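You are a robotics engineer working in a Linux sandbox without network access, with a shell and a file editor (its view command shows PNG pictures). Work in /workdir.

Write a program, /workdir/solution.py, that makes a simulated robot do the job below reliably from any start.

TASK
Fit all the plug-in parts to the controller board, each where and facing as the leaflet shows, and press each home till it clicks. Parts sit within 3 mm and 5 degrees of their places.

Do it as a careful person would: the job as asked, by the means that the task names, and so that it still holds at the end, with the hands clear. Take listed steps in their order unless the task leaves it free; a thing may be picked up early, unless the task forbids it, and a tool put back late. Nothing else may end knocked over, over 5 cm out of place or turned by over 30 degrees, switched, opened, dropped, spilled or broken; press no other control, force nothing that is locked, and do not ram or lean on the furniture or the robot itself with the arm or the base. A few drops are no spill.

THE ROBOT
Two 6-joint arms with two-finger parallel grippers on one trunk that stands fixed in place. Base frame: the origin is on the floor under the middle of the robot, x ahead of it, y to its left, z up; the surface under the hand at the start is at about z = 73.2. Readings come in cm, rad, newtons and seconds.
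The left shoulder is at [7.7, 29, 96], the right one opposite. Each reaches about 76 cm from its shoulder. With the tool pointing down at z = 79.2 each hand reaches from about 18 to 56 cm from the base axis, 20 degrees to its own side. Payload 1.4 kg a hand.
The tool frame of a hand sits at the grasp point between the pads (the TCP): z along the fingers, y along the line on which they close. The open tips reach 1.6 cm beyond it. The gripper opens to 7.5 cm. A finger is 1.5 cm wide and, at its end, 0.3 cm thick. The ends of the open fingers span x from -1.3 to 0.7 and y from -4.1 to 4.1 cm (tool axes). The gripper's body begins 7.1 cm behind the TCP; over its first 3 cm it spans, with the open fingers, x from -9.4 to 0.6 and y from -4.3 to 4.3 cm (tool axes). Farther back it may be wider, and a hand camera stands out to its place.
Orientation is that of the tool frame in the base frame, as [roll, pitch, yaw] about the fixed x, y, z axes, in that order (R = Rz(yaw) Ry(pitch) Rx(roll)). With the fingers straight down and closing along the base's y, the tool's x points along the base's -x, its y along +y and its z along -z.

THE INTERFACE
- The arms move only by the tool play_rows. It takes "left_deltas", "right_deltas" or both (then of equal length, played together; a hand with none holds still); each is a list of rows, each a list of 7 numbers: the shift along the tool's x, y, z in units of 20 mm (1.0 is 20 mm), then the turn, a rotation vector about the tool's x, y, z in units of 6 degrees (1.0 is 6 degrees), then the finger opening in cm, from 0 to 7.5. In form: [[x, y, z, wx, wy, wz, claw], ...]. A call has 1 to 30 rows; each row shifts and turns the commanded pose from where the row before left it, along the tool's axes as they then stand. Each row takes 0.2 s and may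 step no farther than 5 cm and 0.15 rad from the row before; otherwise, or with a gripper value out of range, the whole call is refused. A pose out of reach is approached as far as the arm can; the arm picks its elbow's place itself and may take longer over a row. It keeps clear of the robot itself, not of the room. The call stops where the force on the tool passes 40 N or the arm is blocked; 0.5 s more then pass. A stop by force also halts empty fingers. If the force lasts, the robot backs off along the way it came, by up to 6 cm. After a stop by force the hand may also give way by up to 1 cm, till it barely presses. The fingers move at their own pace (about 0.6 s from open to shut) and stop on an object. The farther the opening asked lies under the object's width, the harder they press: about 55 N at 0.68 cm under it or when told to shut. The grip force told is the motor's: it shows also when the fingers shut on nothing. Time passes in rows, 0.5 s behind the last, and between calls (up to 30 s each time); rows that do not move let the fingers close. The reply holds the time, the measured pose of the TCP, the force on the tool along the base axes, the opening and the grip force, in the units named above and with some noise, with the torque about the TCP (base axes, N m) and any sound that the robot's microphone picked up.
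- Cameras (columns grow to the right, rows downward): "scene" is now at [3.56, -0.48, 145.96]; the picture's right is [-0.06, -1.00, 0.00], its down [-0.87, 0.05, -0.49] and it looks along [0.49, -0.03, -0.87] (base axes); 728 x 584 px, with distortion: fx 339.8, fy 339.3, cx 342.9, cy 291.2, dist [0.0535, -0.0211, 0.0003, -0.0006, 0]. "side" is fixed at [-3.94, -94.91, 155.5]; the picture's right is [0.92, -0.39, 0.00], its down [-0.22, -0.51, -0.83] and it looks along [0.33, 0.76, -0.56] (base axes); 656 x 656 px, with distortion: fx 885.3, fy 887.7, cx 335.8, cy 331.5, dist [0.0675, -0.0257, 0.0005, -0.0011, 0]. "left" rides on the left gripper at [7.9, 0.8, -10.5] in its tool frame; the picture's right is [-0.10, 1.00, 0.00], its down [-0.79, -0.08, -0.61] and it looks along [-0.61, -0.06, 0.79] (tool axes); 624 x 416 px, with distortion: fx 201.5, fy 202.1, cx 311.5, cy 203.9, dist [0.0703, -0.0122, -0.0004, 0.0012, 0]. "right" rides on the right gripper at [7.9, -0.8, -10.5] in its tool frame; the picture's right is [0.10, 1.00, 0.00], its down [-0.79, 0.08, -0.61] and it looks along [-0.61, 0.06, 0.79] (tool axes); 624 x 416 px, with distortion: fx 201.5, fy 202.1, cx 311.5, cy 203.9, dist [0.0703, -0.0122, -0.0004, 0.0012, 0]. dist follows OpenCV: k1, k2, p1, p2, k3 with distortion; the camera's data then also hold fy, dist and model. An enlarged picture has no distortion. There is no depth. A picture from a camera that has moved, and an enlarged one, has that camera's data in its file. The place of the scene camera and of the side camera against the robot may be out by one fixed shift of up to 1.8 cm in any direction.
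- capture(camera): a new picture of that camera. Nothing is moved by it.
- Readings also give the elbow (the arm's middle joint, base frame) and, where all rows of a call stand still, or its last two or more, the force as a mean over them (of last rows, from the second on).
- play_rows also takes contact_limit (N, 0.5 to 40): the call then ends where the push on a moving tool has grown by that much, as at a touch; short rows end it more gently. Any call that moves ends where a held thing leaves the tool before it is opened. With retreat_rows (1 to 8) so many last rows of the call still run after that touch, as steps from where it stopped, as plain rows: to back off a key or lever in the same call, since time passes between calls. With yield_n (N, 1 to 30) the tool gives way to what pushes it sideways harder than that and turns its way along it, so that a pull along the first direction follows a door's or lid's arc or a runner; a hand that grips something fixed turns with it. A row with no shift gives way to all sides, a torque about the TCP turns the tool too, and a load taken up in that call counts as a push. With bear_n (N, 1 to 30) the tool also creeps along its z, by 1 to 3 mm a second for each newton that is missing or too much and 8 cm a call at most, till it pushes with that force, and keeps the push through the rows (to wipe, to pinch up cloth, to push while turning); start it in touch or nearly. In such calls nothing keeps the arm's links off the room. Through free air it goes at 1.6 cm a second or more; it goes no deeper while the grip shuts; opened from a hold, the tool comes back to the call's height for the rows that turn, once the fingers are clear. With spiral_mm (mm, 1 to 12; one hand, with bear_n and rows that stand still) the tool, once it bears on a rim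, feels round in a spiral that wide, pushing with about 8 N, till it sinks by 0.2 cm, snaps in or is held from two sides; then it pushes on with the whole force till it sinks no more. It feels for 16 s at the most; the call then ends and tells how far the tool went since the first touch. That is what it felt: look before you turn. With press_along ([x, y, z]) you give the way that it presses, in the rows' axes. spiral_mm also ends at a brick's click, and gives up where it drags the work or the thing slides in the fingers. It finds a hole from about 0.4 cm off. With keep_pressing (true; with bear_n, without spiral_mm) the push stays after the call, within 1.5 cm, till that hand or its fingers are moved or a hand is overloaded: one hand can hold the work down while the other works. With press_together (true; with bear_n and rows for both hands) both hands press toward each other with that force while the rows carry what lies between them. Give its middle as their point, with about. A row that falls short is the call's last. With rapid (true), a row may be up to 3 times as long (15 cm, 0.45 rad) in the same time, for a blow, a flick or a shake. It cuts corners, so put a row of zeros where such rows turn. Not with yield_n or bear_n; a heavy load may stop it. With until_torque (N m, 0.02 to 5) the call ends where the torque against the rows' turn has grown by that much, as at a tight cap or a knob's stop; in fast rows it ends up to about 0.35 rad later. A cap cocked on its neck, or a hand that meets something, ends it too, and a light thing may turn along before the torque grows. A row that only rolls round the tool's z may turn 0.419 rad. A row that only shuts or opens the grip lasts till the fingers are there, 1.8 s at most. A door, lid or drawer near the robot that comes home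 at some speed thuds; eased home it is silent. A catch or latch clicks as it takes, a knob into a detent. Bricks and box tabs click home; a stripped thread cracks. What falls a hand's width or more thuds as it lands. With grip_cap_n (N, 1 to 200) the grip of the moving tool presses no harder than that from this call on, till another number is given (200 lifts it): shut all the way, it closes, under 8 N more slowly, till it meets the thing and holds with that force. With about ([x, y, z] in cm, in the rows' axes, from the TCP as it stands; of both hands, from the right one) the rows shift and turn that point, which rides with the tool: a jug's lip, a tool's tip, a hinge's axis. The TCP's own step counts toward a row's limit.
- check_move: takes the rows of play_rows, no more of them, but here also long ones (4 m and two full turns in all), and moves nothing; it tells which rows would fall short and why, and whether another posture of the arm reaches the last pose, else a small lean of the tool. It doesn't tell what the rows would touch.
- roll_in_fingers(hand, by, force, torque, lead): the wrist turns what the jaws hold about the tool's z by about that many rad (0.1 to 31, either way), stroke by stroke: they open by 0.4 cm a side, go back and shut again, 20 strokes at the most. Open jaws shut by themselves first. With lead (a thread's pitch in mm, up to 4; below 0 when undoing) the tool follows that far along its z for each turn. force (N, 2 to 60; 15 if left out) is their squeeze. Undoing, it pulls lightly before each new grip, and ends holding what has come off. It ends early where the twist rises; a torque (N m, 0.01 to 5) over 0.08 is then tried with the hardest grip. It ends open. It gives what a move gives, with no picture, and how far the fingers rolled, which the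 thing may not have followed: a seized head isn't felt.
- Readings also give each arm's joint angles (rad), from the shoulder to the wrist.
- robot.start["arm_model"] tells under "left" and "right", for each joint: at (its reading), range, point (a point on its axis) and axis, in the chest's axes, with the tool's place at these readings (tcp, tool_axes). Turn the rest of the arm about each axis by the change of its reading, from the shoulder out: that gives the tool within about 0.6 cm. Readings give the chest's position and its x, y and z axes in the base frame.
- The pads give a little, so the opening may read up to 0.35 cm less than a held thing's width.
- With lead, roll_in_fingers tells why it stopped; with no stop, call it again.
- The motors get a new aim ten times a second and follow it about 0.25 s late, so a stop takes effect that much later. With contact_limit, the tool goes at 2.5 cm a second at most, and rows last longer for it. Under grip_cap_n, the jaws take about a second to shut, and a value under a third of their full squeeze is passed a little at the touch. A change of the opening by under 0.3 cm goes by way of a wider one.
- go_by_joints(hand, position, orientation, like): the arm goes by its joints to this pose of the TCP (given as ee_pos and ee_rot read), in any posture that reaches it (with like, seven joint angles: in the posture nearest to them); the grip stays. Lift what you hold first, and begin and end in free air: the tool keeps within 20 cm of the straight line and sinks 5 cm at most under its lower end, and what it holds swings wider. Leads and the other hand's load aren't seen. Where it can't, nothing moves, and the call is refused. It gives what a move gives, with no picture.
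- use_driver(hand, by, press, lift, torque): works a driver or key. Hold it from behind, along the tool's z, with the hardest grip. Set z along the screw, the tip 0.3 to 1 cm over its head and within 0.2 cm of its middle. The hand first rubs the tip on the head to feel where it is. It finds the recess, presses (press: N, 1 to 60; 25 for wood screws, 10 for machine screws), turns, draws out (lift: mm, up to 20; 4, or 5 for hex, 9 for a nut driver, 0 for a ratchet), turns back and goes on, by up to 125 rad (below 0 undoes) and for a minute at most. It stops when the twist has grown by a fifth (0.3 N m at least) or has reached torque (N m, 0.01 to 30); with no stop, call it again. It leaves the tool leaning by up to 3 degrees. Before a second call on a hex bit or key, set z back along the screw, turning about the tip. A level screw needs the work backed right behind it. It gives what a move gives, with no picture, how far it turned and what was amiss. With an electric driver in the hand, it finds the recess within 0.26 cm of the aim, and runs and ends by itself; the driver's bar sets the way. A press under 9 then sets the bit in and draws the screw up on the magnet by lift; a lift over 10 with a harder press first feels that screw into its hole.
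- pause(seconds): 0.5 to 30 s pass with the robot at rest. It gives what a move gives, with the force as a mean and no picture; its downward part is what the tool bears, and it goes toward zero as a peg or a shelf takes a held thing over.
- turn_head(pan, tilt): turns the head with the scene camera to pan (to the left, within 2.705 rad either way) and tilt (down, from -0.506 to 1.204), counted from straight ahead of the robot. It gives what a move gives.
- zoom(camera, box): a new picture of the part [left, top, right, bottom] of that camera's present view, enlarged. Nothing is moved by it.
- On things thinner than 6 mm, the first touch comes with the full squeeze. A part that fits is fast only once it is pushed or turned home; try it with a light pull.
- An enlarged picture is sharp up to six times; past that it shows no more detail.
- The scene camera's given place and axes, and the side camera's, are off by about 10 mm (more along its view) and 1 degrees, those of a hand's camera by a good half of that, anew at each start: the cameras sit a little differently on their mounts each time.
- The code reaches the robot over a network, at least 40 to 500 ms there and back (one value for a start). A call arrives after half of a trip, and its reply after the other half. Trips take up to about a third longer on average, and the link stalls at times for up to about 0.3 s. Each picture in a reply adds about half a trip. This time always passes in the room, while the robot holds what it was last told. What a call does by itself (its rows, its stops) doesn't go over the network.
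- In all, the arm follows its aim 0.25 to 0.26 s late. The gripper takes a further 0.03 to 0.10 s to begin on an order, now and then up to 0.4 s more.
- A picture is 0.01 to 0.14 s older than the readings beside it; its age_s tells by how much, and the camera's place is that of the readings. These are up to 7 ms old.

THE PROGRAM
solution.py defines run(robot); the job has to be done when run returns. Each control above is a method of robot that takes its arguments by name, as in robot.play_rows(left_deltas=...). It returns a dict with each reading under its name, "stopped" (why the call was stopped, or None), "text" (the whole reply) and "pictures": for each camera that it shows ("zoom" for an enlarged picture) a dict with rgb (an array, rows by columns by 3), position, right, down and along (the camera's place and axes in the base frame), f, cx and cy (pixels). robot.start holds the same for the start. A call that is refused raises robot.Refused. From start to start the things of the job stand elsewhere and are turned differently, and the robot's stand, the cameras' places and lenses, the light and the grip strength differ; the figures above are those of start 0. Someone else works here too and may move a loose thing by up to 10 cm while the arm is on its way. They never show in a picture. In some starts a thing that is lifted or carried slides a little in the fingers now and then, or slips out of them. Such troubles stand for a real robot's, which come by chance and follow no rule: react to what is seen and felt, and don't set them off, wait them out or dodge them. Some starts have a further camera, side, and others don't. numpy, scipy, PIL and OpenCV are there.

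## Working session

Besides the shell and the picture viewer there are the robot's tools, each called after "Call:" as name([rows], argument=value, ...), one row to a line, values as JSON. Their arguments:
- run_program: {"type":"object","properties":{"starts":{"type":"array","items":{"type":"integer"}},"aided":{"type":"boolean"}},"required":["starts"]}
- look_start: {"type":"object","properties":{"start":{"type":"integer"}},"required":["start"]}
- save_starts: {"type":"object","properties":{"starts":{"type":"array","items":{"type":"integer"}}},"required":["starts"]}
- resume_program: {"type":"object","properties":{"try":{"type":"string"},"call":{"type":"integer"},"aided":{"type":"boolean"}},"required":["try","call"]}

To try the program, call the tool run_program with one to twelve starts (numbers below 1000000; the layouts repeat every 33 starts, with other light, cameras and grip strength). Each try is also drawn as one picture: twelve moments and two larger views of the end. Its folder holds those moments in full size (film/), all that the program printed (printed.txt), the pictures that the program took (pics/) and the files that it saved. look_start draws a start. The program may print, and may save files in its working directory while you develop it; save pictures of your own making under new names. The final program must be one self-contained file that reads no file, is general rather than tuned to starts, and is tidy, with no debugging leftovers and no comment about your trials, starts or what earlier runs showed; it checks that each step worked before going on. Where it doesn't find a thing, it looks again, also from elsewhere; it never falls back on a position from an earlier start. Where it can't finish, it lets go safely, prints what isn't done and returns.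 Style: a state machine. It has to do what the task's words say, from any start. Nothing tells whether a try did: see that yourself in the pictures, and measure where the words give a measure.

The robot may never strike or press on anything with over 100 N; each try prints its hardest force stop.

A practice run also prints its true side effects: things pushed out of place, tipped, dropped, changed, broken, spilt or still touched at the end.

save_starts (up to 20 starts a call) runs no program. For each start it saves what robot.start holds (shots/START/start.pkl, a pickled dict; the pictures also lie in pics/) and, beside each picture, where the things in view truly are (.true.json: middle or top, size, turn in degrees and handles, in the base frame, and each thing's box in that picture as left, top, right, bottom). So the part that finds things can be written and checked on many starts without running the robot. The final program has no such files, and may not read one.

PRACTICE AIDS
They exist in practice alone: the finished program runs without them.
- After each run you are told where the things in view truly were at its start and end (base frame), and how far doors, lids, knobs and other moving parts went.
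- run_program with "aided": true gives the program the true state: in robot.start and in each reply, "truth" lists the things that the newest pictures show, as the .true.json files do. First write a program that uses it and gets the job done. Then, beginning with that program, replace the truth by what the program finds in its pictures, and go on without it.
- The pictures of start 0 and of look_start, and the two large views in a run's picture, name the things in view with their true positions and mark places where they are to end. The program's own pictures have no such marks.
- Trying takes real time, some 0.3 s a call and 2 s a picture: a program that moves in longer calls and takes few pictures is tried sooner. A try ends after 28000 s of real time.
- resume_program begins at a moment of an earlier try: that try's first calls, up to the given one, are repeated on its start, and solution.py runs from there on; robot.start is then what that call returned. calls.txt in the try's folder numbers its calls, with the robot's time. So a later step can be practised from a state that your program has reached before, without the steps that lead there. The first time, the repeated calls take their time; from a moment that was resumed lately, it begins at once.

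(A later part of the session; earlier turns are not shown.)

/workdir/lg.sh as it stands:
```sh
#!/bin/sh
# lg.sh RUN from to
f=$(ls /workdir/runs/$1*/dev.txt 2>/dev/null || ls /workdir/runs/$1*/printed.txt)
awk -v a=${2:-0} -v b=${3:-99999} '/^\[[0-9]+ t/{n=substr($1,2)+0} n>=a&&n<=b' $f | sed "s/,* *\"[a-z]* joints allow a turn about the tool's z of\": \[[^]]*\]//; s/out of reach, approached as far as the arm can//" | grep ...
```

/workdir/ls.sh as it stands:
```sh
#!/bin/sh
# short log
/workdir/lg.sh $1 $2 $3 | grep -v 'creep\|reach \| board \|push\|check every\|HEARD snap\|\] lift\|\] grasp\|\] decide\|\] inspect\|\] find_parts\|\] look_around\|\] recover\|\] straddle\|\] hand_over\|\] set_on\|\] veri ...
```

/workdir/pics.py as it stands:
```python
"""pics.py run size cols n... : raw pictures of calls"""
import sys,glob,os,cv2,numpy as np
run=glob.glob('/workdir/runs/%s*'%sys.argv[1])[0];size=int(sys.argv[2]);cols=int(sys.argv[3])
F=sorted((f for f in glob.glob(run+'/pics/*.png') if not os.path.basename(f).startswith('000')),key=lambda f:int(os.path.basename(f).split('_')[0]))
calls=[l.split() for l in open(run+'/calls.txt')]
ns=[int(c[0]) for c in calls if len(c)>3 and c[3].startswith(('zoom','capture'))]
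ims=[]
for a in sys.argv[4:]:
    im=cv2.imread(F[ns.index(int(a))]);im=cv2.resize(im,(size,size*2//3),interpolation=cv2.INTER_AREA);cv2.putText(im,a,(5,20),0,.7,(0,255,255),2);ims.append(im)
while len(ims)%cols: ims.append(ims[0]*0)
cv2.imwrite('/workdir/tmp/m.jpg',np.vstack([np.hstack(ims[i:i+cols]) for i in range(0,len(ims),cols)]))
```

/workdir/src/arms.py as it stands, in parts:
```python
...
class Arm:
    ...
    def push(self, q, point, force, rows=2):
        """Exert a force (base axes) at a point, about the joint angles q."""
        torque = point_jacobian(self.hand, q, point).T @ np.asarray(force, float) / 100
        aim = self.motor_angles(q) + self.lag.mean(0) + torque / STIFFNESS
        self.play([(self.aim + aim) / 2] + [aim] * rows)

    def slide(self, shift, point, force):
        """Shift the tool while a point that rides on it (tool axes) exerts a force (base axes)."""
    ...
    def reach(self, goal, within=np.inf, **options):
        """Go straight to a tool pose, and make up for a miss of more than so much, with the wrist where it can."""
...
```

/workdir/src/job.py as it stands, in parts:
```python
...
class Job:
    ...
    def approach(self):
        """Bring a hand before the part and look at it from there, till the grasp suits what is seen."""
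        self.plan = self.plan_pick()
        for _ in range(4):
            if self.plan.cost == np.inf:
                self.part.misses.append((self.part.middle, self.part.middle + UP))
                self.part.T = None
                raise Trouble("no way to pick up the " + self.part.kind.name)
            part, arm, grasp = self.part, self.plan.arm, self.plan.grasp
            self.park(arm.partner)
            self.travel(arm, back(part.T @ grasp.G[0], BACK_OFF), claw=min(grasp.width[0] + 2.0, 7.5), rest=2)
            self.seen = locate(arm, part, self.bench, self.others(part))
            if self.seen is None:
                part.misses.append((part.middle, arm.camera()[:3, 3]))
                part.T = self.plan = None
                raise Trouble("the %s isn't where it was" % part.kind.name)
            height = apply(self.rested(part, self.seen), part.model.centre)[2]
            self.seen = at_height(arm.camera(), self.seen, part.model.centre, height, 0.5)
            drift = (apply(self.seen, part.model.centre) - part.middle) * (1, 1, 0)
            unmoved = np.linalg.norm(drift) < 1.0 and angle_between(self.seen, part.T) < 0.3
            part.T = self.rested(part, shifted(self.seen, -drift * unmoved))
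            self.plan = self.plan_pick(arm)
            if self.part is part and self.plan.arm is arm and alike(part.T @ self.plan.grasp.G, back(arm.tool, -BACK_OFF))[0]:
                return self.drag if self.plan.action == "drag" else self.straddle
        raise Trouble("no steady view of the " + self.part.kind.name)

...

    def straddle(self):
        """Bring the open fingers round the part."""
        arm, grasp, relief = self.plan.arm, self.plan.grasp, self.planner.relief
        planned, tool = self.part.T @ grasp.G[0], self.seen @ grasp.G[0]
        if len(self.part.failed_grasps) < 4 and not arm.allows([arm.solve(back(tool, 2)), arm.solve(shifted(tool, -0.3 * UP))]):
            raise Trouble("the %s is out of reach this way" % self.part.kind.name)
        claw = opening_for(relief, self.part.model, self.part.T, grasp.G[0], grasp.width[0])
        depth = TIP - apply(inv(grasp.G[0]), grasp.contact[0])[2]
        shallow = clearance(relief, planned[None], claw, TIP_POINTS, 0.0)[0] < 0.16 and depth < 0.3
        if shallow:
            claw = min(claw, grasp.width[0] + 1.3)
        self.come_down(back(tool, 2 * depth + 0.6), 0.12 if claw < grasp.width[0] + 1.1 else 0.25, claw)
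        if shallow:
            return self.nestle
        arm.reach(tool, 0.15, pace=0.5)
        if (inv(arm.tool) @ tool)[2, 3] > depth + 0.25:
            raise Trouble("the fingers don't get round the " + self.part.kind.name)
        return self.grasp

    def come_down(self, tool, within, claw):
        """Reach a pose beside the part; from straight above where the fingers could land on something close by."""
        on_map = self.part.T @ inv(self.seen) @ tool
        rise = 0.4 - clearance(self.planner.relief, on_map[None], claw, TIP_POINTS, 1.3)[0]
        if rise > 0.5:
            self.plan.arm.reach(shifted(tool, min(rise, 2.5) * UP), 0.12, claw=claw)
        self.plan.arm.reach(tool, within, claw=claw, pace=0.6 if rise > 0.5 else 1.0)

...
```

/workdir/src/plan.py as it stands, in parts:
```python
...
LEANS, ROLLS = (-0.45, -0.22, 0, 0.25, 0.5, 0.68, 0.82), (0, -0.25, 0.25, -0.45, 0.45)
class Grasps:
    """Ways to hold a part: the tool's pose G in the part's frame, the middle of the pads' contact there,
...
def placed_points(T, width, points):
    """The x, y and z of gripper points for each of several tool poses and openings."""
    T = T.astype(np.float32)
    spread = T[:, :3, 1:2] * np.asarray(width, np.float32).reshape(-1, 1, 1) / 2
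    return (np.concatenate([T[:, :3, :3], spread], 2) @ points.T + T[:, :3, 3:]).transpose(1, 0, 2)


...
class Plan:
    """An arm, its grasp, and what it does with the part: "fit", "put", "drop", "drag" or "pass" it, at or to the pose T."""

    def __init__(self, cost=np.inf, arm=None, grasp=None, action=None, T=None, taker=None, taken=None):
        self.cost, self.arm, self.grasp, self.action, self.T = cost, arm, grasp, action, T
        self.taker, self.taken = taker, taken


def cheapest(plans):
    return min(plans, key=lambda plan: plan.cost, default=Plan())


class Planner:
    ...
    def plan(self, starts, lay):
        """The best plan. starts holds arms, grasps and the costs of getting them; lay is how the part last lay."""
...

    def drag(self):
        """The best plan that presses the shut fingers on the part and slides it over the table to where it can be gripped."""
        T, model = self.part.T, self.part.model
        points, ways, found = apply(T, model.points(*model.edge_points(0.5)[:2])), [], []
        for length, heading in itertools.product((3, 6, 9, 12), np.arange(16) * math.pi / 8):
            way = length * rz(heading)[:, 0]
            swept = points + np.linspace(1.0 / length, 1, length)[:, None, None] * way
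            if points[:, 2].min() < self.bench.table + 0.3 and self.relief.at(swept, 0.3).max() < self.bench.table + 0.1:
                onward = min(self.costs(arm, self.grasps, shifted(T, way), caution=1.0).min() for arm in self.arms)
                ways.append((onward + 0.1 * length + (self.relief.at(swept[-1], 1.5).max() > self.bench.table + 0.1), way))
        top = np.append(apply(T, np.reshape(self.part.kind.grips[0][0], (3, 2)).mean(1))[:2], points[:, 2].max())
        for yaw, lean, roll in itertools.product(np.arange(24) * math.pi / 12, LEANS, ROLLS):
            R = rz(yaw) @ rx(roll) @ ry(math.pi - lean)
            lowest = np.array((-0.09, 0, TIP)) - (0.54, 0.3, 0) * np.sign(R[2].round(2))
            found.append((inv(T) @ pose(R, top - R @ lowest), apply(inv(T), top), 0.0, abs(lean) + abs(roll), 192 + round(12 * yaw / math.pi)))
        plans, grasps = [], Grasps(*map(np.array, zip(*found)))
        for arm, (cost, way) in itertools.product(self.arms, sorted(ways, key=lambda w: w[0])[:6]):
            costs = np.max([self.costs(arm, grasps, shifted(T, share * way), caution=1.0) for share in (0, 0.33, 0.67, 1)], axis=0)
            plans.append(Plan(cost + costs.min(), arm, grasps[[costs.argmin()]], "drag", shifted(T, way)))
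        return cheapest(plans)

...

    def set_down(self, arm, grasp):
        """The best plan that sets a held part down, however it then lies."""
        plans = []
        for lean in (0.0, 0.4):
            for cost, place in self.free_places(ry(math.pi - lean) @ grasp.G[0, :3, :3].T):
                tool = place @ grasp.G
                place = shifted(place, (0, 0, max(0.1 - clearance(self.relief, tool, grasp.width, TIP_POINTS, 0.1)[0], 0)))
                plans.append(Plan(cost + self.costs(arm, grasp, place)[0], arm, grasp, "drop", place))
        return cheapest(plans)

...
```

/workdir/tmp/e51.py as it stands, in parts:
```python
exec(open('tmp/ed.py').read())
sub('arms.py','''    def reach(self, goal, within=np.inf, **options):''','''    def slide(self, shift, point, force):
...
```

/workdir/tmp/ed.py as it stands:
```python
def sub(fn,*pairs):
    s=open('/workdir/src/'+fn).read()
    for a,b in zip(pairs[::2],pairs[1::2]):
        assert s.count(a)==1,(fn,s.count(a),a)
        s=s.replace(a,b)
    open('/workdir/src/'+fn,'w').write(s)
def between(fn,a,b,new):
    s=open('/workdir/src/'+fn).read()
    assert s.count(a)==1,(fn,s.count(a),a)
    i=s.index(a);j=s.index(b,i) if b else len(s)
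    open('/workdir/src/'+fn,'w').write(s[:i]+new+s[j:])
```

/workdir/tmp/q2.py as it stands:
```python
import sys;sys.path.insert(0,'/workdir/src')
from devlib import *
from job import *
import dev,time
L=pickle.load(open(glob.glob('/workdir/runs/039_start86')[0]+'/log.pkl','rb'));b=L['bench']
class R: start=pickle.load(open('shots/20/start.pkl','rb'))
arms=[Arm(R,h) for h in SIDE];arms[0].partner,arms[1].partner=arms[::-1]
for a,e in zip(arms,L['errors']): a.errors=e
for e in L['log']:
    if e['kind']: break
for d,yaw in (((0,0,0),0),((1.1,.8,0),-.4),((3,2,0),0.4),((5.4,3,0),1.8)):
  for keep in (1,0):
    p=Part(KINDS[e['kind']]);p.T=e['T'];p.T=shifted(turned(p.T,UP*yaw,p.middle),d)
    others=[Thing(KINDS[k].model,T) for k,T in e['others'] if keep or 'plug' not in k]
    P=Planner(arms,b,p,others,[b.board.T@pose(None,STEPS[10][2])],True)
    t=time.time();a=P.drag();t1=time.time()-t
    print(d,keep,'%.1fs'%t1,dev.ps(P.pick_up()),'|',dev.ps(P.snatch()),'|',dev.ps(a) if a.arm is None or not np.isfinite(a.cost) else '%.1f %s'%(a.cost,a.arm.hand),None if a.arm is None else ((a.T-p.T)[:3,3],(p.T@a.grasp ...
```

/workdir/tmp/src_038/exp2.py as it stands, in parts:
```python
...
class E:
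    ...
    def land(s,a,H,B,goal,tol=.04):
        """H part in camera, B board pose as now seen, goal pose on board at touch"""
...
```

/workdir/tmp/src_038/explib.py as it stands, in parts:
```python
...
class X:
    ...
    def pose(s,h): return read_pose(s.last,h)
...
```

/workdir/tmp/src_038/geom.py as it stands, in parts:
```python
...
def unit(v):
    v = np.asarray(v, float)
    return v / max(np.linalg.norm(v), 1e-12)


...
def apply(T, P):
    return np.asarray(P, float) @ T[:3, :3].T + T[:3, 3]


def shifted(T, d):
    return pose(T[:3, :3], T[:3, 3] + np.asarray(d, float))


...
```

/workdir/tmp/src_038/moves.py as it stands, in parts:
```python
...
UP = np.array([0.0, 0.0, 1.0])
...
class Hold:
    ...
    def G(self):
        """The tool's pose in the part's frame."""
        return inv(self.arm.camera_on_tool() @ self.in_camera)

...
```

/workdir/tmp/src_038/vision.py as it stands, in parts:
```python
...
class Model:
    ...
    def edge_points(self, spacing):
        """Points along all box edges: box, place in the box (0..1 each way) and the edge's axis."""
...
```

Call:
run_program(starts=[86,20,53])

```text
start 86: the program ran to its end; ended at 259 s after 135 calls; force stops 0; side effects: none; picture: runs/040_start86/film.png
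truly, at the start (base frame, cm): stepper driver middle [57.2, 34.1, 74.3], turned 86.0 degrees; stepper driver middle [36.1, 16.2, 74.3], turned 89.0 degrees; stepper driver middle [39.4, -3.4, 75.3], turned -155.0 degrees; stepper driver middle [47.1, 17.6, 74.3], turned 84.0 degrees; processor module middle [28.2, 10.9, 74.1], turned -171.0 degrees; relay middle [68.0, 34.6, 74.9], turned -25.0 degrees; memory card middle [49.8, 33.0, 75.0], turned -90.0 degrees; terminal plug middle [56.6, -19.3, 74.2], turned 166.0 degrees; terminal plug middle [55.1, 8.7, 74.2], turned 8.0 degrees; terminal plug middle [53.3, -8.3, 74.2], turned -86.0 degrees; flat fuse middle [64.8, -17.4, 73.4], turned -87.0 degrees; flat fuse middle [34.5, -29.2, 73.4], turned -87.0 degrees; fan bridge middle [28.6, -15.3, 75.2], turned 64.0 degrees; nozzle pack middle [42.5, 49.5, 74.1], turned -170.0 degrees; controller board leaflet middle [68.1, 8.3, 86.5], turned -91.0 degrees; scrap tray middle [45.5, -46.0, 74.6], turned -90.0 degrees
truly, at the end (base frame, cm): stepper driver middle [57.2, 34.1, 74.3], turned 86.0 degrees; stepper driver middle [36.1, 16.2, 74.3], turned 89.0 degrees; stepper driver middle [39.4, -3.4, 75.3], turned -155.0 degrees; stepper driver middle [47.1, 17.6, 74.3], turned 84.0 degrees; processor module middle [28.2, 10.9, 74.1], turned -171.0 degrees; relay middle [68.0, 34.6, 74.9], turned -25.0 degrees; memory card middle [49.8, 33.0, 75.0], turned -90.0 degrees; terminal plug middle [57.0, -16.7, 73.9], turned 162.0 degrees; terminal plug middle [55.1, 8.7, 74.2], turned 8.0 degrees; terminal plug middle [53.3, -8.3, 74.2], turned -86.0 degrees; flat fuse middle [37.9, 0.9, 76.4], turned -90.0 degrees; flat fuse middle [34.5, -29.2, 73.4], turned -87.0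 degrees; fan bridge middle [28.6, -15.3, 75.2], turned 64.0 degrees; nozzle pack middle [42.5, 49.5, 74.1], turned -170.0 degrees; scrap tray middle [45.5, -46.0, 74.6], turned -90.0 degrees; teal spares box lid flap middle [42.0, 61.0, 73.3], turned to 0.0 degrees (shut 90.0, open 0.0)
truly, parts that move: teal spares box lid flap turns from 90 (shut) to 0 (open) degrees: 0 at the start, 0 to 0 on the way, 0 at the end; teal spares box right lid wing turns from 90 (shut) to 0 (open) degrees: 0 at the start, 0 to 0 on the way, 0 at the end
real 213 cpu 43 sim 259 calls 135 mem 274 fitted 1 []

start 20: the program ran to its end; ended at 263 s after 117 calls; force stops 0; side effects: none; picture: runs/040_start20/film.png
truly, at the start (base frame, cm): stepper driver middle [57.2, 34.1, 74.3], turned 86.0 degrees; stepper driver middle [36.1, 16.2, 74.3], turned 89.0 degrees; stepper driver middle [39.4, -3.4, 75.3], turned -155.0 degrees; stepper driver middle [47.1, 17.6, 74.3], turned 84.0 degrees; processor module middle [28.2, 10.9, 74.1], turned -171.0 degrees; relay middle [68.0, 34.6, 74.9], turned -25.0 degrees; memory card middle [49.8, 33.0, 75.0], turned -90.0 degrees; terminal plug middle [56.6, -19.3, 74.2], turned 166.0 degrees; terminal plug middle [55.1, 8.7, 74.2], turned 8.0 degrees; terminal plug middle [53.3, -8.3, 74.2], turned -86.0 degrees; flat fuse middle [64.8, -17.4, 73.4], turned -87.0 degrees; flat fuse middle [34.5, -29.2, 73.4], turned -87.0 degrees; fan bridge middle [28.6, -15.3, 75.2], turned 64.0 degrees; scrap tray middle [45.5, -46.0, 74.6], turned -90.0 degrees; nozzle pack middle [42.5, 49.5, 74.1], turned -170.0 degrees; controller board leaflet middle [68.1, 8.3, 86.5], turned -91.0 degrees
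truly, at the end (base frame, cm): stepper driver middle [57.2, 34.1, 74.3], turned 86.0 degrees; stepper driver middle [36.1, 16.2, 74.3], turned 89.0 degrees; stepper driver middle [39.4, -3.4, 75.3], turned -155.0 degrees; stepper driver middle [47.1, 17.6, 74.3], turned 84.0 degrees; processor module middle [28.2, 10.9, 74.1], turned -171.0 degrees; relay middle [68.0, 34.6, 74.9], turned -25.0 degrees; memory card middle [49.8, 33.0, 75.0], turned -90.0 degrees; terminal plug middle [56.6, -19.3, 74.2], turned 166.0 degrees; terminal plug middle [55.1, 8.7, 74.2], turned 8.0 degrees; terminal plug middle [53.3, -8.3, 74.2], turned -86.0 degrees; flat fuse middle [37.9, 1.0, 76.4], turned 90.0 degrees; flat fuse middle [34.5, -29.2, 73.4], turned -87.0 degrees; fan bridge middle [28.6, -15.3, 75.2], turned 64.0 degrees; nozzle pack middle [42.5, 49.5, 74.1], turned -170.0 degrees; scrap tray middle [45.5, -46.0, 74.6], turned -90.0 degrees; teal spares box lid flap middle [42.0, 61.0, 73.3], turned to 0.0 degrees (shut 90.0, open 0.0)
truly, parts that move: teal spares box lid flap turns from 90 (shut) to 0 (open) degrees: 0 at the start, 0 to 0 on the way, 0 at the end; teal spares box right lid wing turns from 90 (shut) to 0 (open) degrees: 0 at the start, 0 to 0 on the way, 0 at the end
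real 220 cpu 54 sim 263 calls 117 mem 275 fitted 1 []

start 53: the program ran to its end; ended at 248 s after 130 calls; force stops 0; side effects: none; picture: runs/040_start53/film.png
truly, at the start (base frame, cm): stepper driver middle [57.2, 34.1, 74.3], turned 86.0 degrees; stepper driver middle [36.1, 16.2, 74.3], turned 89.0 degrees; stepper driver middle [39.4, -3.4, 75.3], turned -155.0 degrees; stepper driver middle [47.1, 17.6, 74.3], turned 84.0 degrees; processor module middle [28.2, 10.9, 74.1], turned -171.0 degrees; relay middle [68.0, 34.6, 74.9], turned -25.0 degrees; memory card middle [49.8, 33.0, 75.0], turned -90.0 degrees; terminal plug middle [56.6, -19.3, 74.2], turned 166.0 degrees; terminal plug middle [55.1, 8.7, 74.2], turned 8.0 degrees; terminal plug middle [53.3, -8.3, 74.2], turned -86.0 degrees; flat fuse middle [64.8, -17.4, 73.4], turned -87.0 degrees; flat fuse middle [34.5, -29.2, 73.4], turned -87.0 degrees; fan bridge middle [28.6, -15.3, 75.2], turned 64.0 degrees; scrap tray middle [45.5, -46.0, 74.6], turned -90.0 degrees; nozzle pack middle [42.5, 49.5, 74.1], turned -170.0 degrees; controller board leaflet middle [68.1, 8.3, 86.5], turned -91.0 degrees
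truly, at the end (base frame, cm): stepper driver middle [57.2, 34.1, 74.3], turned 86.0 degrees; stepper driver middle [36.1, 16.2, 74.3], turned 89.0 degrees; stepper driver middle [39.3, -3.4, 75.3], turned -156.0 degrees; stepper driver middle [47.1, 17.6, 74.3], turned 84.0 degrees; processor module middle [28.2, 10.9, 74.1], turned -171.0 degrees; relay middle [68.0, 34.6, 74.9], turned -25.0 degrees; memory card middle [49.8, 33.0, 75.0], turned -90.0 degrees; terminal plug middle [56.6, -19.3, 74.2], turned 166.0 degrees; terminal plug middle [55.1, 8.7, 74.2], turned 8.0 degrees; terminal plug middle [53.3, -8.3, 74.2], turned -86.0 degrees; flat fuse middle [37.9, 1.0, 76.4], turned 90.0 degrees; flat fuse middle [34.5, -29.2, 73.4], turned -87.0 degrees; fan bridge middle [28.6, -15.3, 75.2], turned 64.0 degrees; nozzle pack middle [42.5, 49.5, 74.1], turned -170.0 degrees; scrap tray middle [45.5, -46.0, 74.6], turned -90.0 degrees; teal spares box lid flap middle [42.0, 61.0, 73.3], turned to 0.0 degrees (shut 90.0, open 0.0)
truly, parts that move: teal spares box lid flap turns from 90 (shut) to 0 (open) degrees: 0 at the start, 0 to 0 on the way, 0 at the end; teal spares box right lid wing turns from 90 (shut) to 0 (open) degrees: 0 at the start, 0 to 0 on the way, 0 at the end
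real 201 cpu 35 sim 248 calls 130 mem 275 fitted 1 []
```

```bash
cd /workdir; for s in 86 20 53; do echo == $s; ./ls.sh 040_start$s 29 75 | grep -v "extra\|score" | head -24; done
```

```text
== 86
[29 t67] approach red fuse
 plan -1.2 r d+135+ tip[-0.06, 0.41, 1.04] drag [ 62. -20. 74.]
 #31 locate 1.83 [-1.5 0.8 -0.4] [ 0.06 -0.46 -0.35]
 plan -1.2 r d+135+ tip[-0.05, 0.44, 1.05] drag [ 62. -20. 74.]
[31 t89] drag red fuse
[41 t106] approach red fuse
 plan 11.5 r x-60- tip[0.0, 0.11, 0.54] pass > y+15- tip[0.03, 0.0, 1.54] gap 0.24 1.6 [38. -0. 86.]
 #43 locate 1.42 [-178.1 -10.4 12.4] [ 0.6 1.5 -0.1]
 plan -1.6 r d+135+ tip[0.05, -0.38, 1.03] drag [ 58. -23. 73.]
 #45 locate 1.90 [-1.1 -1.2 -0.6] [ 0.05 -0.03 -0.34]
 plan -1.6 r d+135+ tip[0.05, -0.38, 1.02] drag [ 58. -23. 74.]
[45 t117] drag red fuse
[60 t142] approach red fuse
 plan 10.2 r x+75+ tip[0.0, 0.02, 0.86] pass > y+15- tip[0.03, 0.0, 1.54] gap 0.24 3.0 [32. -0. 86.]
 #62 locate 1.75 [1.1 0.9 9.8] [ 0.28 0.74 -0.14]
 plan 10.2 r x+75+ tip[0.0, 0.02, 0.86] pass > y+15- tip[0.03, 0.0, 1.54] gap 0.24 3.0 [32. -0. 86.]
[72 t164] nestle red fuse
 #81 near 0.93 dz -1.79
 tip [-0.03 0.11 0.96] slid [ 0.01 0. -0.01]
== 20
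[33 t74] approach red fuse
 plan -1.2 r d+135+ tip[-0.06, 0.41, 1.04] drag [ 61. -19. 73.]
 #35 locate 1.84 [-1.6 0.7 -0.7] [ 0.32 -0.24 -0.35]
 plan -1.2 r d+135+ tip[-0.05, 0.44, 1.05] drag [ 62. -20. 73.]
[35 t95] drag red fuse
[44 t112] approach red fuse
 plan 11.5 r x-60- tip[0.0, 0.11, 0.54] pass > y+15- tip[0.03, 0.0, 1.54] gap 0.24 1.6 [37. -0. 85.]
 #46 locate 1.41 [-178.1 -4.4 11. ] [ 1.2 1.58 -0.1 ]
 plan -1.5 r d+135+ tip[0.07, -0.37, 1.03] drag [ 59. -23. 73.]
 #48 locate 1.89 [-1.6 -0.1 -0.8] [ 0.04 -0.17 -0.34]
 plan -1.5 r d+135+ tip[0.06, -0.39, 1.03] drag [ 59. -23. 73.]
[48 t124] drag red fuse
[61 t150] approach red fuse
 plan 10.3 r x+75+ tip[0.0, 0.02, 0.86] pass > y+15- tip[0.03, 0.0, 1.54] gap 0.24 3.0 [32. -0. 85.]
 #63 locate 0.89 [-124.7 -11.4 -120.8] [3.04 3.18 0.64]
 plan 7.7 r x-135- tip[0.0, -0.4, 0.79] pass > y+15- tip[-0.28, 0.0, 1.54] gap 0.44 3.0 [37. -1. 86.]
 #68 shut 1.74 14.0
 #70 hold 0.83 w1.74 [-0.3 -0. 0.4] [ 0.02 -0.01 0.01]
 next 5.2 r x-135- tip[-0.02, -0.55, 0.57] pass > y+15- tip[-0.28, 0.0, 1.54] gap 0.45 3.1 [37. -1. 86.]
[70 t181] meet red fuse
 #72 hold 0.70 w1.74 [ 0.2 -0.2 -0.3] [-0.05 0. 0.06]
[74 t193] take red fuse
 #75 passed 0.81 [-0.2 -0.3 -0. ] [-0.14 0.04 -0. ]
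 #77 passed 0.81 [0. 0.3 0. ] [ 0.01 -0.02 -0.01]
== 53
[31 t70] approach red fuse
 plan -1.2 r d+135+ tip[-0.06, 0.41, 1.04] drag [ 62. -20. 73.]
 #33 locate 1.82 [-1.2 0.4 -0.2] [ 0.04 -0.44 -0.51]
 plan -1.2 r d+135+ tip[-0.05, 0.43, 1.05] drag [ 62. -20. 73.]
[33 t88] drag red fuse
[40 t102] approach red fuse
 plan 11.5 r x-60- tip[0.0, 0.11, 0.54] pass > y+15- tip[0.03, 0.0, 1.54] gap 0.24 1.6 [38. -0. 85.]
 #42 locate 1.66 [0.8 0.5 3.6] [ 0.32 -0.09 -0.12]
 plan 11.5 r x-60- tip[0.0, 0.11, 0.54] pass > y+15- tip[0.03, 0.0, 1.54] gap 0.24 1.6 [38. -0. 85.]
[44 t111] nestle red fuse
 #50 near 0.89 dz -0.24
 tip [-0.07 0.08 0.62] slid [ 0.06 0.01 -0.04]
 #52 shut 1.77 13.6
 #54 hold 0.82 w1.77 [ 4.5 -1.5 -0.5] [-0.03 0.03 -0.08]
 next 11.1 r x-60- tip[0.02, 0.01, 0.63] put [28. -1. 73.]
[54 t124] put_down red fuse
[59 t137] approach red fuse
 plan 6.6 r x-90- tip[0.0, -0.16, 0.71] pass > y+15- tip[-0.28, 0.0, 1.54] gap 0.35 3.8 [37. -0. 85.]
 #61 locate 1.81 [-1.9 -0.6 -0.8] [-0.18 -0.13 -0.08]
 plan 6.7 r x-90- tip[0.0, -0.16, 0.71] pass > y+15- tip[-0.28, 0.0, 1.54] gap 0.35 3.8 [37. -0. 85.]
[64 t149] nestle red fuse
 #72 near 0.97 dz 0.03
 tip [ 0.08 -0.14 0.64] slid [ 0. -0.05 0.09]
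 #74 shut 1.76 13.2
```

```bash
cd /workdir; cat tr.py; python tr.py 040_start20 35 44; python tr.py 040_start20 48 61; python tr.py 040_start53 33 40; python pics.py 040_start20 400 4 35 46 48 63
```

```text
"""tr.py RUN from to: fingertip place per call, in the frame of the last seen pose (or the board's with b)"""
from loc import *
run,L,log=opened(sys.argv[1]);np.set_printoptions(precision=2,suppress=True,linewidth=200)
for e in L['trace']:
    if int(sys.argv[2])<=e['n']<=int(sys.argv[3]):
        V=inv(e['board'] if sys.argv[4:] or e['seen'] is None else e['seen'])
        print(e['n'],e['hand'][0],e['state'],apply(V@e['tool'],[-.09,0,1.6]),'z',(V@e['tool'])[:3,2],'w',e['w'],'F',e['F'],'aim',(e['aim']*1000).round().astype(int))
36 r drag [-0.33  1.57  0.76] z [-0.13 -0.86 -0.49] w 0.25 F [-5. -0.  2.] aim [  0  28 -12 -15  -8  10]
37 r drag [0.03 1.5  0.73] z [-0.12 -0.87 -0.49] w 0.25 F [-3. -1. -0.] aim [ 1 14 -8 31 16 10]
38 r drag [0.1  1.26 1.18] z [-0.11 -0.88 -0.47] w 0.25 F [-3. -0.  1.] aim [  1  15 -14  25  11   8]
39 r drag [-0.02  1.79  0.62] z [-0.12 -0.86 -0.49] w 0.25 F [-6. -1.  2.] aim [  1  14  -2 -31 -22  10]
40 r drag [-0.04  0.46  0.88] z [-0.12 -0.87 -0.47] w 0.25 F [-4. -1.  2.] aim [ 1 36 -2 -6 -8  8]
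41 r drag [0.11 0.38 0.82] z [-0.12 -0.87 -0.47] w 0.25 F [-1.  0.  4.] aim [  1  38  29  73  32 -12]
42 r drag [ 2.49 -0.14  2.98] z [-0.11 -0.87 -0.47] w 0.21 F [8. 3. 2.] aim [-17   2  42  92  30 -42]
43 r drag [ 2.42 -0.1   3.08] z [-0.11 -0.87 -0.47] w 0.26 F [-2. -1.  1.] aim [-1 -2 -6 -1  2  3]
44 r drag [2.51 3.06 3.03] z [-0.11 -0.87 -0.48] w 0.26 F [ 0.  0. -2.] aim [  0 -38 -15  23   2   1]
49 r drag [-0.21 -1.16  0.87] z [ 0.09  0.95 -0.3 ] w 0.13 F [-9. -1.  1.] aim [  0  24  -7 -23  -7   7]
50 r drag [ 0.04 -1.16  0.94] z [ 0.1   0.95 -0.3 ] w 0.13 F [ 3.  0. -0.] aim [  0  11  -4  23 -23   5]
51 r drag [-0.01 -1.53  0.79] z [ 0.1   0.95 -0.3 ] w 0.13 F [-7. -0.  1.] aim [  1  16  -1 -30  -9   6]
52 r drag [ 0.11 -1.71  0.35] z [ 0.11  0.94 -0.32] w 0.13 F [-2.  0.  1.] aim [  1  12   2 -14 -16   6]
53 r drag [ 0.17 -1.72  0.42] z [ 0.11  0.94 -0.32] w 0.13 F [1. 0. 0.] aim [  0  10   8  24 -10   7]
54 r drag [ 0.14 -1.59  0.57] z [ 0.1   0.95 -0.31] w 0.13 F [ 2. -0.  0.] aim [-1  7 12 20 15  6]
55 r drag [ 0.02 -1.6   0.57] z [ 0.1   0.95 -0.31] w 0.13 F [ 2. -1.  0.] aim [ 0  8  8 24 21  5]
56 r drag [ 0.15 -1.49  0.97] z [ 0.1   0.95 -0.3 ] w 0.13 F [-2. -1.  0.] aim [ -1   9   6  12 -19   5]
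57 r drag [ 0.1  -0.37  1.29] z [ 0.1   0.96 -0.28] w 0.13 F [-8. -1.  4.] aim [  0  35  11   9 -10   6]
58 r drag [ 0.08 -0.31  1.28] z [ 0.1   0.96 -0.28] w 0.14 F [-6. -0.  6.] aim [ 0 36 30 30 33 -5]
59 r drag [-3.28  0.5   5.98] z [ 0.13  0.96 -0.26] w 0.12 F [8. 4. 2.] aim [-27  -6  41  52  66 -33]
60 r drag [-3.18  0.45  6.05] z [ 0.13  0.96 -0.26] w 0.14 F [-2.  0. -0.] aim [-1 -3 -4  0  2  2]
61 r drag [-3.28 -2.59  6.3 ] z [ 0.13  0.96 -0.26] w 0.14 F [-2. -0. -2.] aim [ -1 -35 -20  19   2   2]
34 r drag [-0.16  1.28  1.17] z [-0.12 -0.87 -0.47] w 0.15 F [-6.  0.  1.] aim [ -9  31 -22 -23  -6   6]
35 r drag [-0.1   1.55  0.69] z [-0.12 -0.86 -0.49] w 0.15 F [ 0. -0.  2.] aim [ -5  14  -8 -26  21   5]
36 r drag [-0.1   0.32  0.9 ] z [-0.12 -0.87 -0.48] w 0.15 F [-6.  0.  3.] aim [-5 35 -9 -4 10  5]
37 r drag [-0.11  0.3   0.84] z [-0.12 -0.87 -0.48] w 0.16 F [-0. -1.  4.] aim [ -1  36  28  75  30 -13]
38 r drag [1.73 0.16 3.36] z [-0.13 -0.88 -0.47] w 0.12 F [6. 3. 5.] aim [-20   8  50  69  49 -28]
39 r drag [1.64 0.2  3.48] z [-0.13 -0.88 -0.47] w 0.14 F [-2. -1.  2.] aim [ -1   0 -11   4   0   0]
40 r drag [1.8  3.42 3.36] z [-0.13 -0.87 -0.47] w 0.16 F [-0.  0. -2.] aim [  0 -38 -15  23  -1  -2]
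```

View /workdir/tmp/m.jpg

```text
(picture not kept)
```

```bash
cd /workdir; cat > tmp/e52.py <<'EOF'
exec(open('tmp/ed.py').read())
between('plan.py','    def drag(self):','    def set_down(self','''    def pushers(self, points, way):
        """Poses of the fingertips on the table behind the part, with an edge or both tips square to the way of a push."""
        T, found = self.part.T, []
        middle = apply(T, np.reshape(self.part.kind.grips[0][0], (3, 2)).mean(1))
        for turn, askew, lean, roll in itertools.product(range(4), (0, -0.25, 0.25), LEANS, ROLLS):
            if abs(lean if turn % 2 else roll) < 0.3:
                yaw, claw = math.atan2(way[1], way[0]) + turn * math.pi / 2 + askew, 0.2 if turn % 2 else 0.8
                R = rz(yaw) @ rx(roll) @ ry(math.pi - lean)
                tips = placed_points(pose(R)[None], claw, TIP_POINTS)[:, 0].T
                lowest = tips[tips[:, 2] < tips[:, 2].min() + 0.15].mean(0)
                place = np.append(middle[:2] - lowest[:2], self.bench.table + 0.02 - tips[:, 2].min())
                front = ((tips + place)[tips[:, 2] + place[2] < points[:, 2].max() + 0.4] @ way).max()
                place -= way * (front + 0.3 - (points @ way).min())
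                found.append((inv(T) @ pose(R, place), apply(inv(T), place + lowest), claw,
                              abs(lean) + abs(roll) + 2 * abs(askew), 192 + round(12 * yaw / math.pi) % 24))
        return Grasps(*map(np.array, zip(*found)))

    def sweep(self):
        """The best plan that pushes the part over the table to where it can be gripped."""
        T, model = self.part.T, self.part.model
        points, plans = apply(T, model.points(*model.edge_points(0.5)[:2])), []
        for heading in np.arange(16) * math.pi / 8 if points[:, 2].min() < self.bench.table + 0.3 else ():
            way, ends = rz(heading)[:, 0], []
            for length in range(1, 13):
                if self.relief.at(points + length * way, 0.3).max() > self.bench.table + 0.1:
                    break
                if length % 3 == 1 and length > 1:
                    onward = [self.costs(arm, self.grasps, shifted(T, (length + s) * way), caution=1.0).min()
                              for arm in self.arms for s in (-1.5, 0)]
                    ends.append((min(max(onward[:2]), max(onward[2:])) + 0.15 * length, length))
            cost, length = min(ends, default=(np.inf, 0))
            grasps = cost < np.inf and self.pushers(points, way)
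            for arm in self.arms if grasps else ():
                costs = np.max([self.costs(arm, grasps, shifted(T, s * length * way), caution=1.0) for s in (0, 0.5, 1)], axis=0)
                plans.append(Plan(cost + costs.min(), arm, grasps[[costs.argmin()]], "sweep", shifted(T, length * way)))
        return cheapest(plans)

    def free_up(self):
        """The best plan for a part that has no good grasp where it lies. A flat one is better pushed than snatched."""
        snatch, sweep = self.snatch(), self.sweep()
        sweep.cost += -4.0 if self.part.kind.thin else 6.0
        return cheapest([snatch, sweep])

''')
sub('plan.py','"drop", "drag" or','"drop", "shove" or','def sweep(self)','def shove(self)','"sweep", shifted','"shove", shifted',
'snatch, sweep = self.snatch(), self.sweep()','snatch, shove = self.snatch(), self.shove()','sweep.cost +=','shove.cost +=','[snatch, sweep]','[snatch, shove]')
sub('job.py','self.drag if self.plan.action == "drag"','self.shove if self.plan.action == "shove"')
between('job.py','    def drag(self):','    def straddle(self):','''    def shove(self):
        """Push the part into the open with the fingertips. The next approach sees where it has got to."""
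        part, arm, grasp = self.part, self.plan.arm, self.plan.grasp
        tool, way = self.seen @ grasp.G[0], (self.plan.T - part.T)[:3, 3]
        point = apply(inv(grasp.G[0]), grasp.contact[0])
        self.come_down(shifted(tool, 0.8 * UP), 0.15, grasp.width[0])
        land(arm, pose(None, point), tool @ pose(None, point), 1.0)
        start = apply(arm.tool, point)
        arm.slide(way + 0.5 * unit(way), point, 2 * unit(way) - 5 * UP)
        part.T = shifted(part.T, unit(way) * max((apply(arm.tool, point) - start) @ unit(way) - 0.5, 0))
        arm.push(arm.joints, apply(arm.tool, point), 0 * UP, 1)
        arm.reach(shifted(arm.tool, 3 * UP - unit(way)), pace=0.6, rest=0)
        self.tries[self.step] += 1
        return self.choose

''')
EOF
python tmp/e52.py; sed -i 's/P.drag()/P.shove()/' tmp/q2.py; sed -i "s/(p.T@a.grasp.G\[0\])\[:3,2\]))/(p.T@a.grasp.G[0])[:3,2],(p.T@a.grasp.G[0])[:3,1],a.grasp.width))/" tmp/q2.py; python tmp/q2.py
```

```text
(0, 0, 0) 1 0.5s NONE | 9.4 r ?+30- tip[-0.07, 0.26, 1.07] drop [28. 18. 74.] | 4.3 right (array([-2.83, -2.83,  0.  ]), array([ 0.37,  0.22, -0.9 ]), array([0.77, 0.46, 0.43]), array([0.2]))
(0, 0, 0) 0 0.7s NONE | 9.4 r ?+30- tip[-0.07, 0.26, 1.07] drop [28. 18. 74.] | 3.6 right (array([-9.24, -3.83,  0.  ]), array([ 0.4 ,  0.17, -0.9 ]), array([0.83, 0.34, 0.43]), array([0.2]))
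(1.1, 0.8, 0) 1 0.5s NONE | NONE | NONE (array([-10.,   0.,   0.]), array([ 0.43,  0.  , -0.9 ]), array([ 0., -1.,  0.]), array([0.8]))
(1.1, 0.8, 0) 0 0.4s NONE | NONE | NONE (array([-10.,   0.,   0.]), array([ 0.43,  0.  , -0.9 ]), array([ 0., -1.,  0.]), array([0.8]))
(3, 2, 0) 1 0.4s NONE | NONE | NONE (array([-10.,   0.,   0.]), array([ 0.43,  0.  , -0.9 ]), array([-0., -1.,  0.]), array([0.8]))
(3, 2, 0) 0 0.5s NONE | NONE | NONE (array([-10.,   0.,   0.]), array([ 0.43,  0.  , -0.9 ]), array([-0., -1.,  0.]), array([0.8]))
(5.4, 3, 0) 1 0.3s NONE | NONE | NONE None
(5.4, 3, 0) 0 0.3s NONE | NONE | NONE None
```

```bash
cd /workdir; cat > tmp/e53.py <<'EOF'
exec(open('tmp/ed.py').read())
between('plan.py','    def pushers(self','    def shove(self','''    def pushers(self, points, way):
        """Poses of the fingertips on the table behind the part; the best have an edge or both tips level and square to the way."""
        T, found = self.part.T, []
        middle = apply(T, np.reshape(self.part.kind.grips[0][0], (3, 2)).mean(1))
        for turn, askew, lean, roll in itertools.product(range(4), (0, -0.35, 0.35), LEANS, ROLLS + (0.65, -0.65)):
            yaw, cant = math.atan2(way[1], way[0]) + turn * math.pi / 2 + askew, abs(lean if turn % 2 else roll)
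            R, claw = rz(yaw) @ rx(roll) @ ry(math.pi - lean), 0.2 if turn % 2 or cant > 0.3 else 0.8
            tips = placed_points(pose(R)[None], claw, TIP_POINTS)[:, 0].T
            lowest = tips[tips[:, 2] < tips[:, 2].min() + 0.3].mean(0)
            place = np.append(middle[:2] - lowest[:2], self.bench.table + 0.02 - tips[:, 2].min())
            front = ((tips + place)[tips[:, 2] + place[2] < points[:, 2].max() + 0.2] @ way).max()
            place -= way * (front + 0.3 - (points @ way).min())
            found.append((inv(T) @ pose(R, place), apply(inv(T), place + lowest), claw,
                          abs(lean) + abs(roll) + 2 * abs(askew) + 4 * cant, 192 + round(12 * yaw / math.pi) % 24))
        return Grasps(*map(np.array, zip(*found)))

''')
EOF
python tmp/e53.py;python tmp/q2.py
```

```text
(0, 0, 0) 1 1.0s NONE | 9.4 r ?+30- tip[-0.07, 0.26, 1.07] drop [28. 18. 74.] | 3.7 right (array([-2.83, -2.83,  0.  ]), array([ 0.43,  0.43, -0.8 ]), array([0.56, 0.56, 0.61]), array([0.2]))
(0, 0, 0) 0 1.3s NONE | 9.4 r ?+30- tip[-0.07, 0.26, 1.07] drop [28. 18. 74.] | 3.6 right (array([-9.24, -3.83,  0.  ]), array([ 0.4 ,  0.17, -0.9 ]), array([0.83, 0.34, 0.43]), array([0.2]))
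(1.1, 0.8, 0) 1 0.9s NONE | NONE | 4.2 right (array([-4.95, -4.95,  0.  ]), array([ 0.43,  0.43, -0.8 ]), array([0.56, 0.56, 0.61]), array([0.2]))
(1.1, 0.8, 0) 0 1.1s NONE | NONE | 4.0 right (array([-9.24, -3.83,  0.  ]), array([ 0.56,  0.23, -0.8 ]), array([0.74, 0.3 , 0.61]), array([0.2]))
(3, 2, 0) 1 0.9s NONE | NONE | 9.3 right (array([-10.,   0.,   0.]), array([ 0.63,  0.33, -0.7 ]), array([0.27, 0.75, 0.61]), array([0.2]))
(3, 2, 0) 0 1.0s NONE | NONE | 9.3 right (array([-10.,   0.,   0.]), array([ 0.63,  0.33, -0.7 ]), array([0.27, 0.75, 0.61]), array([0.2]))
(5.4, 3, 0) 1 0.2s NONE | NONE | NONE None
(5.4, 3, 0) 0 0.2s NONE | NONE | NONE None
```

Call:
run_program(starts=[86,20,53])

```text
start 86: the program ran to its end; ended at 279 s after 143 calls; force stops 0; side effects: none; picture: runs/041_start86/film.png
truly, at the start (base frame, cm): stepper driver middle [57.2, 34.1, 74.3], turned 86.0 degrees; stepper driver middle [36.1, 16.2, 74.3], turned 89.0 degrees; stepper driver middle [39.4, -3.4, 75.3], turned -155.0 degrees; stepper driver middle [47.1, 17.6, 74.3], turned 84.0 degrees; processor module middle [28.2, 10.9, 74.1], turned -171.0 degrees; relay middle [68.0, 34.6, 74.9], turned -25.0 degrees; memory card middle [49.8, 33.0, 75.0], turned -90.0 degrees; terminal plug middle [56.6, -19.3, 74.2], turned 166.0 degrees; terminal plug middle [55.1, 8.7, 74.2], turned 8.0 degrees; terminal plug middle [53.3, -8.3, 74.2], turned -86.0 degrees; flat fuse middle [64.8, -17.4, 73.4], turned -87.0 degrees; flat fuse middle [34.5, -29.2, 73.4], turned -87.0 degrees; fan bridge middle [28.6, -15.3, 75.2], turned 64.0 degrees; nozzle pack middle [42.5, 49.5, 74.1], turned -170.0 degrees; controller board leaflet middle [68.1, 8.3, 86.5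], turned -91.0 degrees; scrap tray middle [45.5, -46.0, 74.6], turned -90.0 degrees
truly, at the end (base frame, cm): stepper driver middle [57.2, 34.1, 74.3], turned 86.0 degrees; stepper driver middle [36.1, 16.2, 74.3], turned 89.0 degrees; stepper driver middle [39.4, -3.4, 75.3], turned -155.0 degrees; stepper driver middle [47.1, 17.6, 74.3], turned 84.0 degrees; processor module middle [28.2, 10.9, 74.1], turned -171.0 degrees; relay middle [68.0, 34.6, 74.9], turned -25.0 degrees; memory card middle [49.8, 33.0, 75.0], turned -90.0 degrees; terminal plug middle [56.6, -19.3, 74.2], turned 166.0 degrees; terminal plug middle [55.1, 8.7, 74.2], turned 8.0 degrees; terminal plug middle [53.3, -8.3, 74.2], turned -86.0 degrees; flat fuse middle [37.9, 1.0, 76.4], turned -90.0 degrees; flat fuse middle [34.5, -29.2, 73.4], turned -87.0 degrees; fan bridge middle [28.6, -15.3, 75.2], turned 64.0 degrees; nozzle pack middle [42.5, 49.5, 74.1], turned -170.0 degrees; scrap tray middle [45.5, -46.0, 74.6], turned -90.0 degrees; teal spares box lid flap middle [42.0, 61.0, 73.3], turned to 0.0 degrees (shut 90.0, open 0.0)
truly, parts that move: teal spares box lid flap turns from 90 (shut) to 0 (open) degrees: 0 at the start, 0 to 0 on the way, 0 at the end; teal spares box right lid wing turns from 90 (shut) to 0 (open) degrees: 0 at the start, 0 to 0 on the way, 0 at the end
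real 233 cpu 49 sim 279 calls 143 mem 275 fitted 1 []

start 20: the program ran to its end; ended at 256 s after 132 calls; force stops 0; side effects: none; picture: runs/041_start20/film.png
truly, at the start (base frame, cm): stepper driver middle [57.2, 34.1, 74.3], turned 86.0 degrees; stepper driver middle [36.1, 16.2, 74.3], turned 89.0 degrees; stepper driver middle [39.4, -3.4, 75.3], turned -155.0 degrees; stepper driver middle [47.1, 17.6, 74.3], turned 84.0 degrees; processor module middle [28.2, 10.9, 74.1], turned -171.0 degrees; relay middle [68.0, 34.6, 74.9], turned -25.0 degrees; memory card middle [49.8, 33.0, 75.0], turned -90.0 degrees; terminal plug middle [56.6, -19.3, 74.2], turned 166.0 degrees; terminal plug middle [55.1, 8.7, 74.2], turned 8.0 degrees; terminal plug middle [53.3, -8.3, 74.2], turned -86.0 degrees; flat fuse middle [64.8, -17.4, 73.4], turned -87.0 degrees; flat fuse middle [34.5, -29.2, 73.4], turned -87.0 degrees; fan bridge middle [28.6, -15.3, 75.2], turned 64.0 degrees; scrap tray middle [45.5, -46.0, 74.6], turned -90.0 degrees; nozzle pack middle [42.5, 49.5, 74.1], turned -170.0 degrees; controller board leaflet middle [68.1, 8.3, 86.5], turned -91.0 degrees
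truly, at the end (base frame, cm): stepper driver middle [57.2, 34.1, 74.3], turned 86.0 degrees; stepper driver middle [30.6, 18.6, 74.3], turned 88.0 degrees; stepper driver middle [39.4, -3.4, 75.3], turned -155.0 degrees; stepper driver middle [47.1, 17.6, 74.3], turned 84.0 degrees; processor module middle [28.2, 10.9, 74.1], turned -171.0 degrees; relay middle [68.0, 34.6, 74.9], turned -25.0 degrees; memory card middle [49.8, 33.0, 75.0], turned -90.0 degrees; terminal plug middle [56.6, -19.3, 74.2], turned 166.0 degrees; terminal plug middle [55.1, 8.7, 74.2], turned 8.0 degrees; terminal plug middle [53.3, -8.3, 74.2], turned -86.0 degrees; flat fuse middle [37.9, 1.0, 76.4], turned 90.0 degrees; flat fuse middle [34.5, -29.2, 73.4], turned -87.0 degrees; fan bridge middle [28.6, -15.3, 75.2], turned 64.0 degrees; nozzle pack middle [42.5, 49.5, 74.1], turned -170.0 degrees; scrap tray middle [45.5, -46.0, 74.6], turned -90.0 degrees; teal spares box lid flap middle [42.0, 61.0, 73.3], turned to 0.0 degrees (shut 90.0, open 0.0)
truly, parts that move: teal spares box lid flap turns from 90 (shut) to 0 (open) degrees: 0 at the start, 0 to 0 on the way, 0 at the end; teal spares box right lid wing turns from 90 (shut) to 0 (open) degrees: 0 at the start, 0 to 0 on the way, 0 at the end
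real 209 cpu 37 sim 255 calls 132 mem 275 fitted 1 []

start 53: the program ran to its end; ended at 335 s after 179 calls; force stops 0; side effects: cb fuse10 is still touched; picture: runs/041_start53/film.png
truly, at the start (base frame, cm): stepper driver middle [57.2, 34.1, 74.3], turned 86.0 degrees; stepper driver middle [36.1, 16.2, 74.3], turned 89.0 degrees; stepper driver middle [39.4, -3.4, 75.3], turned -155.0 degrees; stepper driver middle [47.1, 17.6, 74.3], turned 84.0 degrees; processor module middle [28.2, 10.9, 74.1], turned -171.0 degrees; relay middle [68.0, 34.6, 74.9], turned -25.0 degrees; memory card middle [49.8, 33.0, 75.0], turned -90.0 degrees; terminal plug middle [56.6, -19.3, 74.2], turned 166.0 degrees; terminal plug middle [55.1, 8.7, 74.2], turned 8.0 degrees; terminal plug middle [53.3, -8.3, 74.2], turned -86.0 degrees; flat fuse middle [64.8, -17.4, 73.4], turned -87.0 degrees; flat fuse middle [34.5, -29.2, 73.4], turned -87.0 degrees; fan bridge middle [28.6, -15.3, 75.2], turned 64.0 degrees; scrap tray middle [45.5, -46.0, 74.6], turned -90.0 degrees; nozzle pack middle [42.5, 49.5, 74.1], turned -170.0 degrees; controller board leaflet middle [68.1, 8.3, 86.5], turned -91.0 degrees
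truly, at the end (base frame, cm): stepper driver middle [57.2, 34.1, 74.3], turned 86.0 degrees; stepper driver middle [36.1, 16.2, 74.3], turned 89.0 degrees; stepper driver middle [39.4, -3.4, 75.3], turned -155.0 degrees; stepper driver middle [47.1, 17.6, 74.3], turned 84.0 degrees; processor module middle [28.2, 10.9, 74.1], turned -171.0 degrees; relay middle [68.0, 34.6, 74.9], turned -25.0 degrees; memory card middle [49.8, 33.0, 75.0], turned -90.0 degrees; terminal plug middle [56.6, -19.3, 74.2], turned 166.0 degrees; terminal plug middle [55.1, 8.7, 74.2], turned 8.0 degrees; terminal plug middle [53.3, -8.3, 74.2], turned -86.0 degrees; flat fuse middle [31.9, 0.3, 86.2], turned 148.0 degrees; flat fuse middle [34.5, -29.2, 73.4], turned -87.0 degrees; fan bridge middle [28.6, -15.3, 75.2], turned 64.0 degrees; controller board leaflet middle [68.1, 8.3, 86.5], turned -91.0 degrees
truly, parts that move: teal spares box lid flap turns from 90 (shut) to 0 (open) degrees: 0 at the start, 0 to 0 on the way, 0 at the end; teal spares box right lid wing turns from 90 (shut) to 0 (open) degrees: 0 at the start, 0 to 0 on the way, 0 at the end
real 263 cpu 49 sim 335 calls 172 mem 391 fitted 0 ["105:hand doesn't get over socket"]
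```

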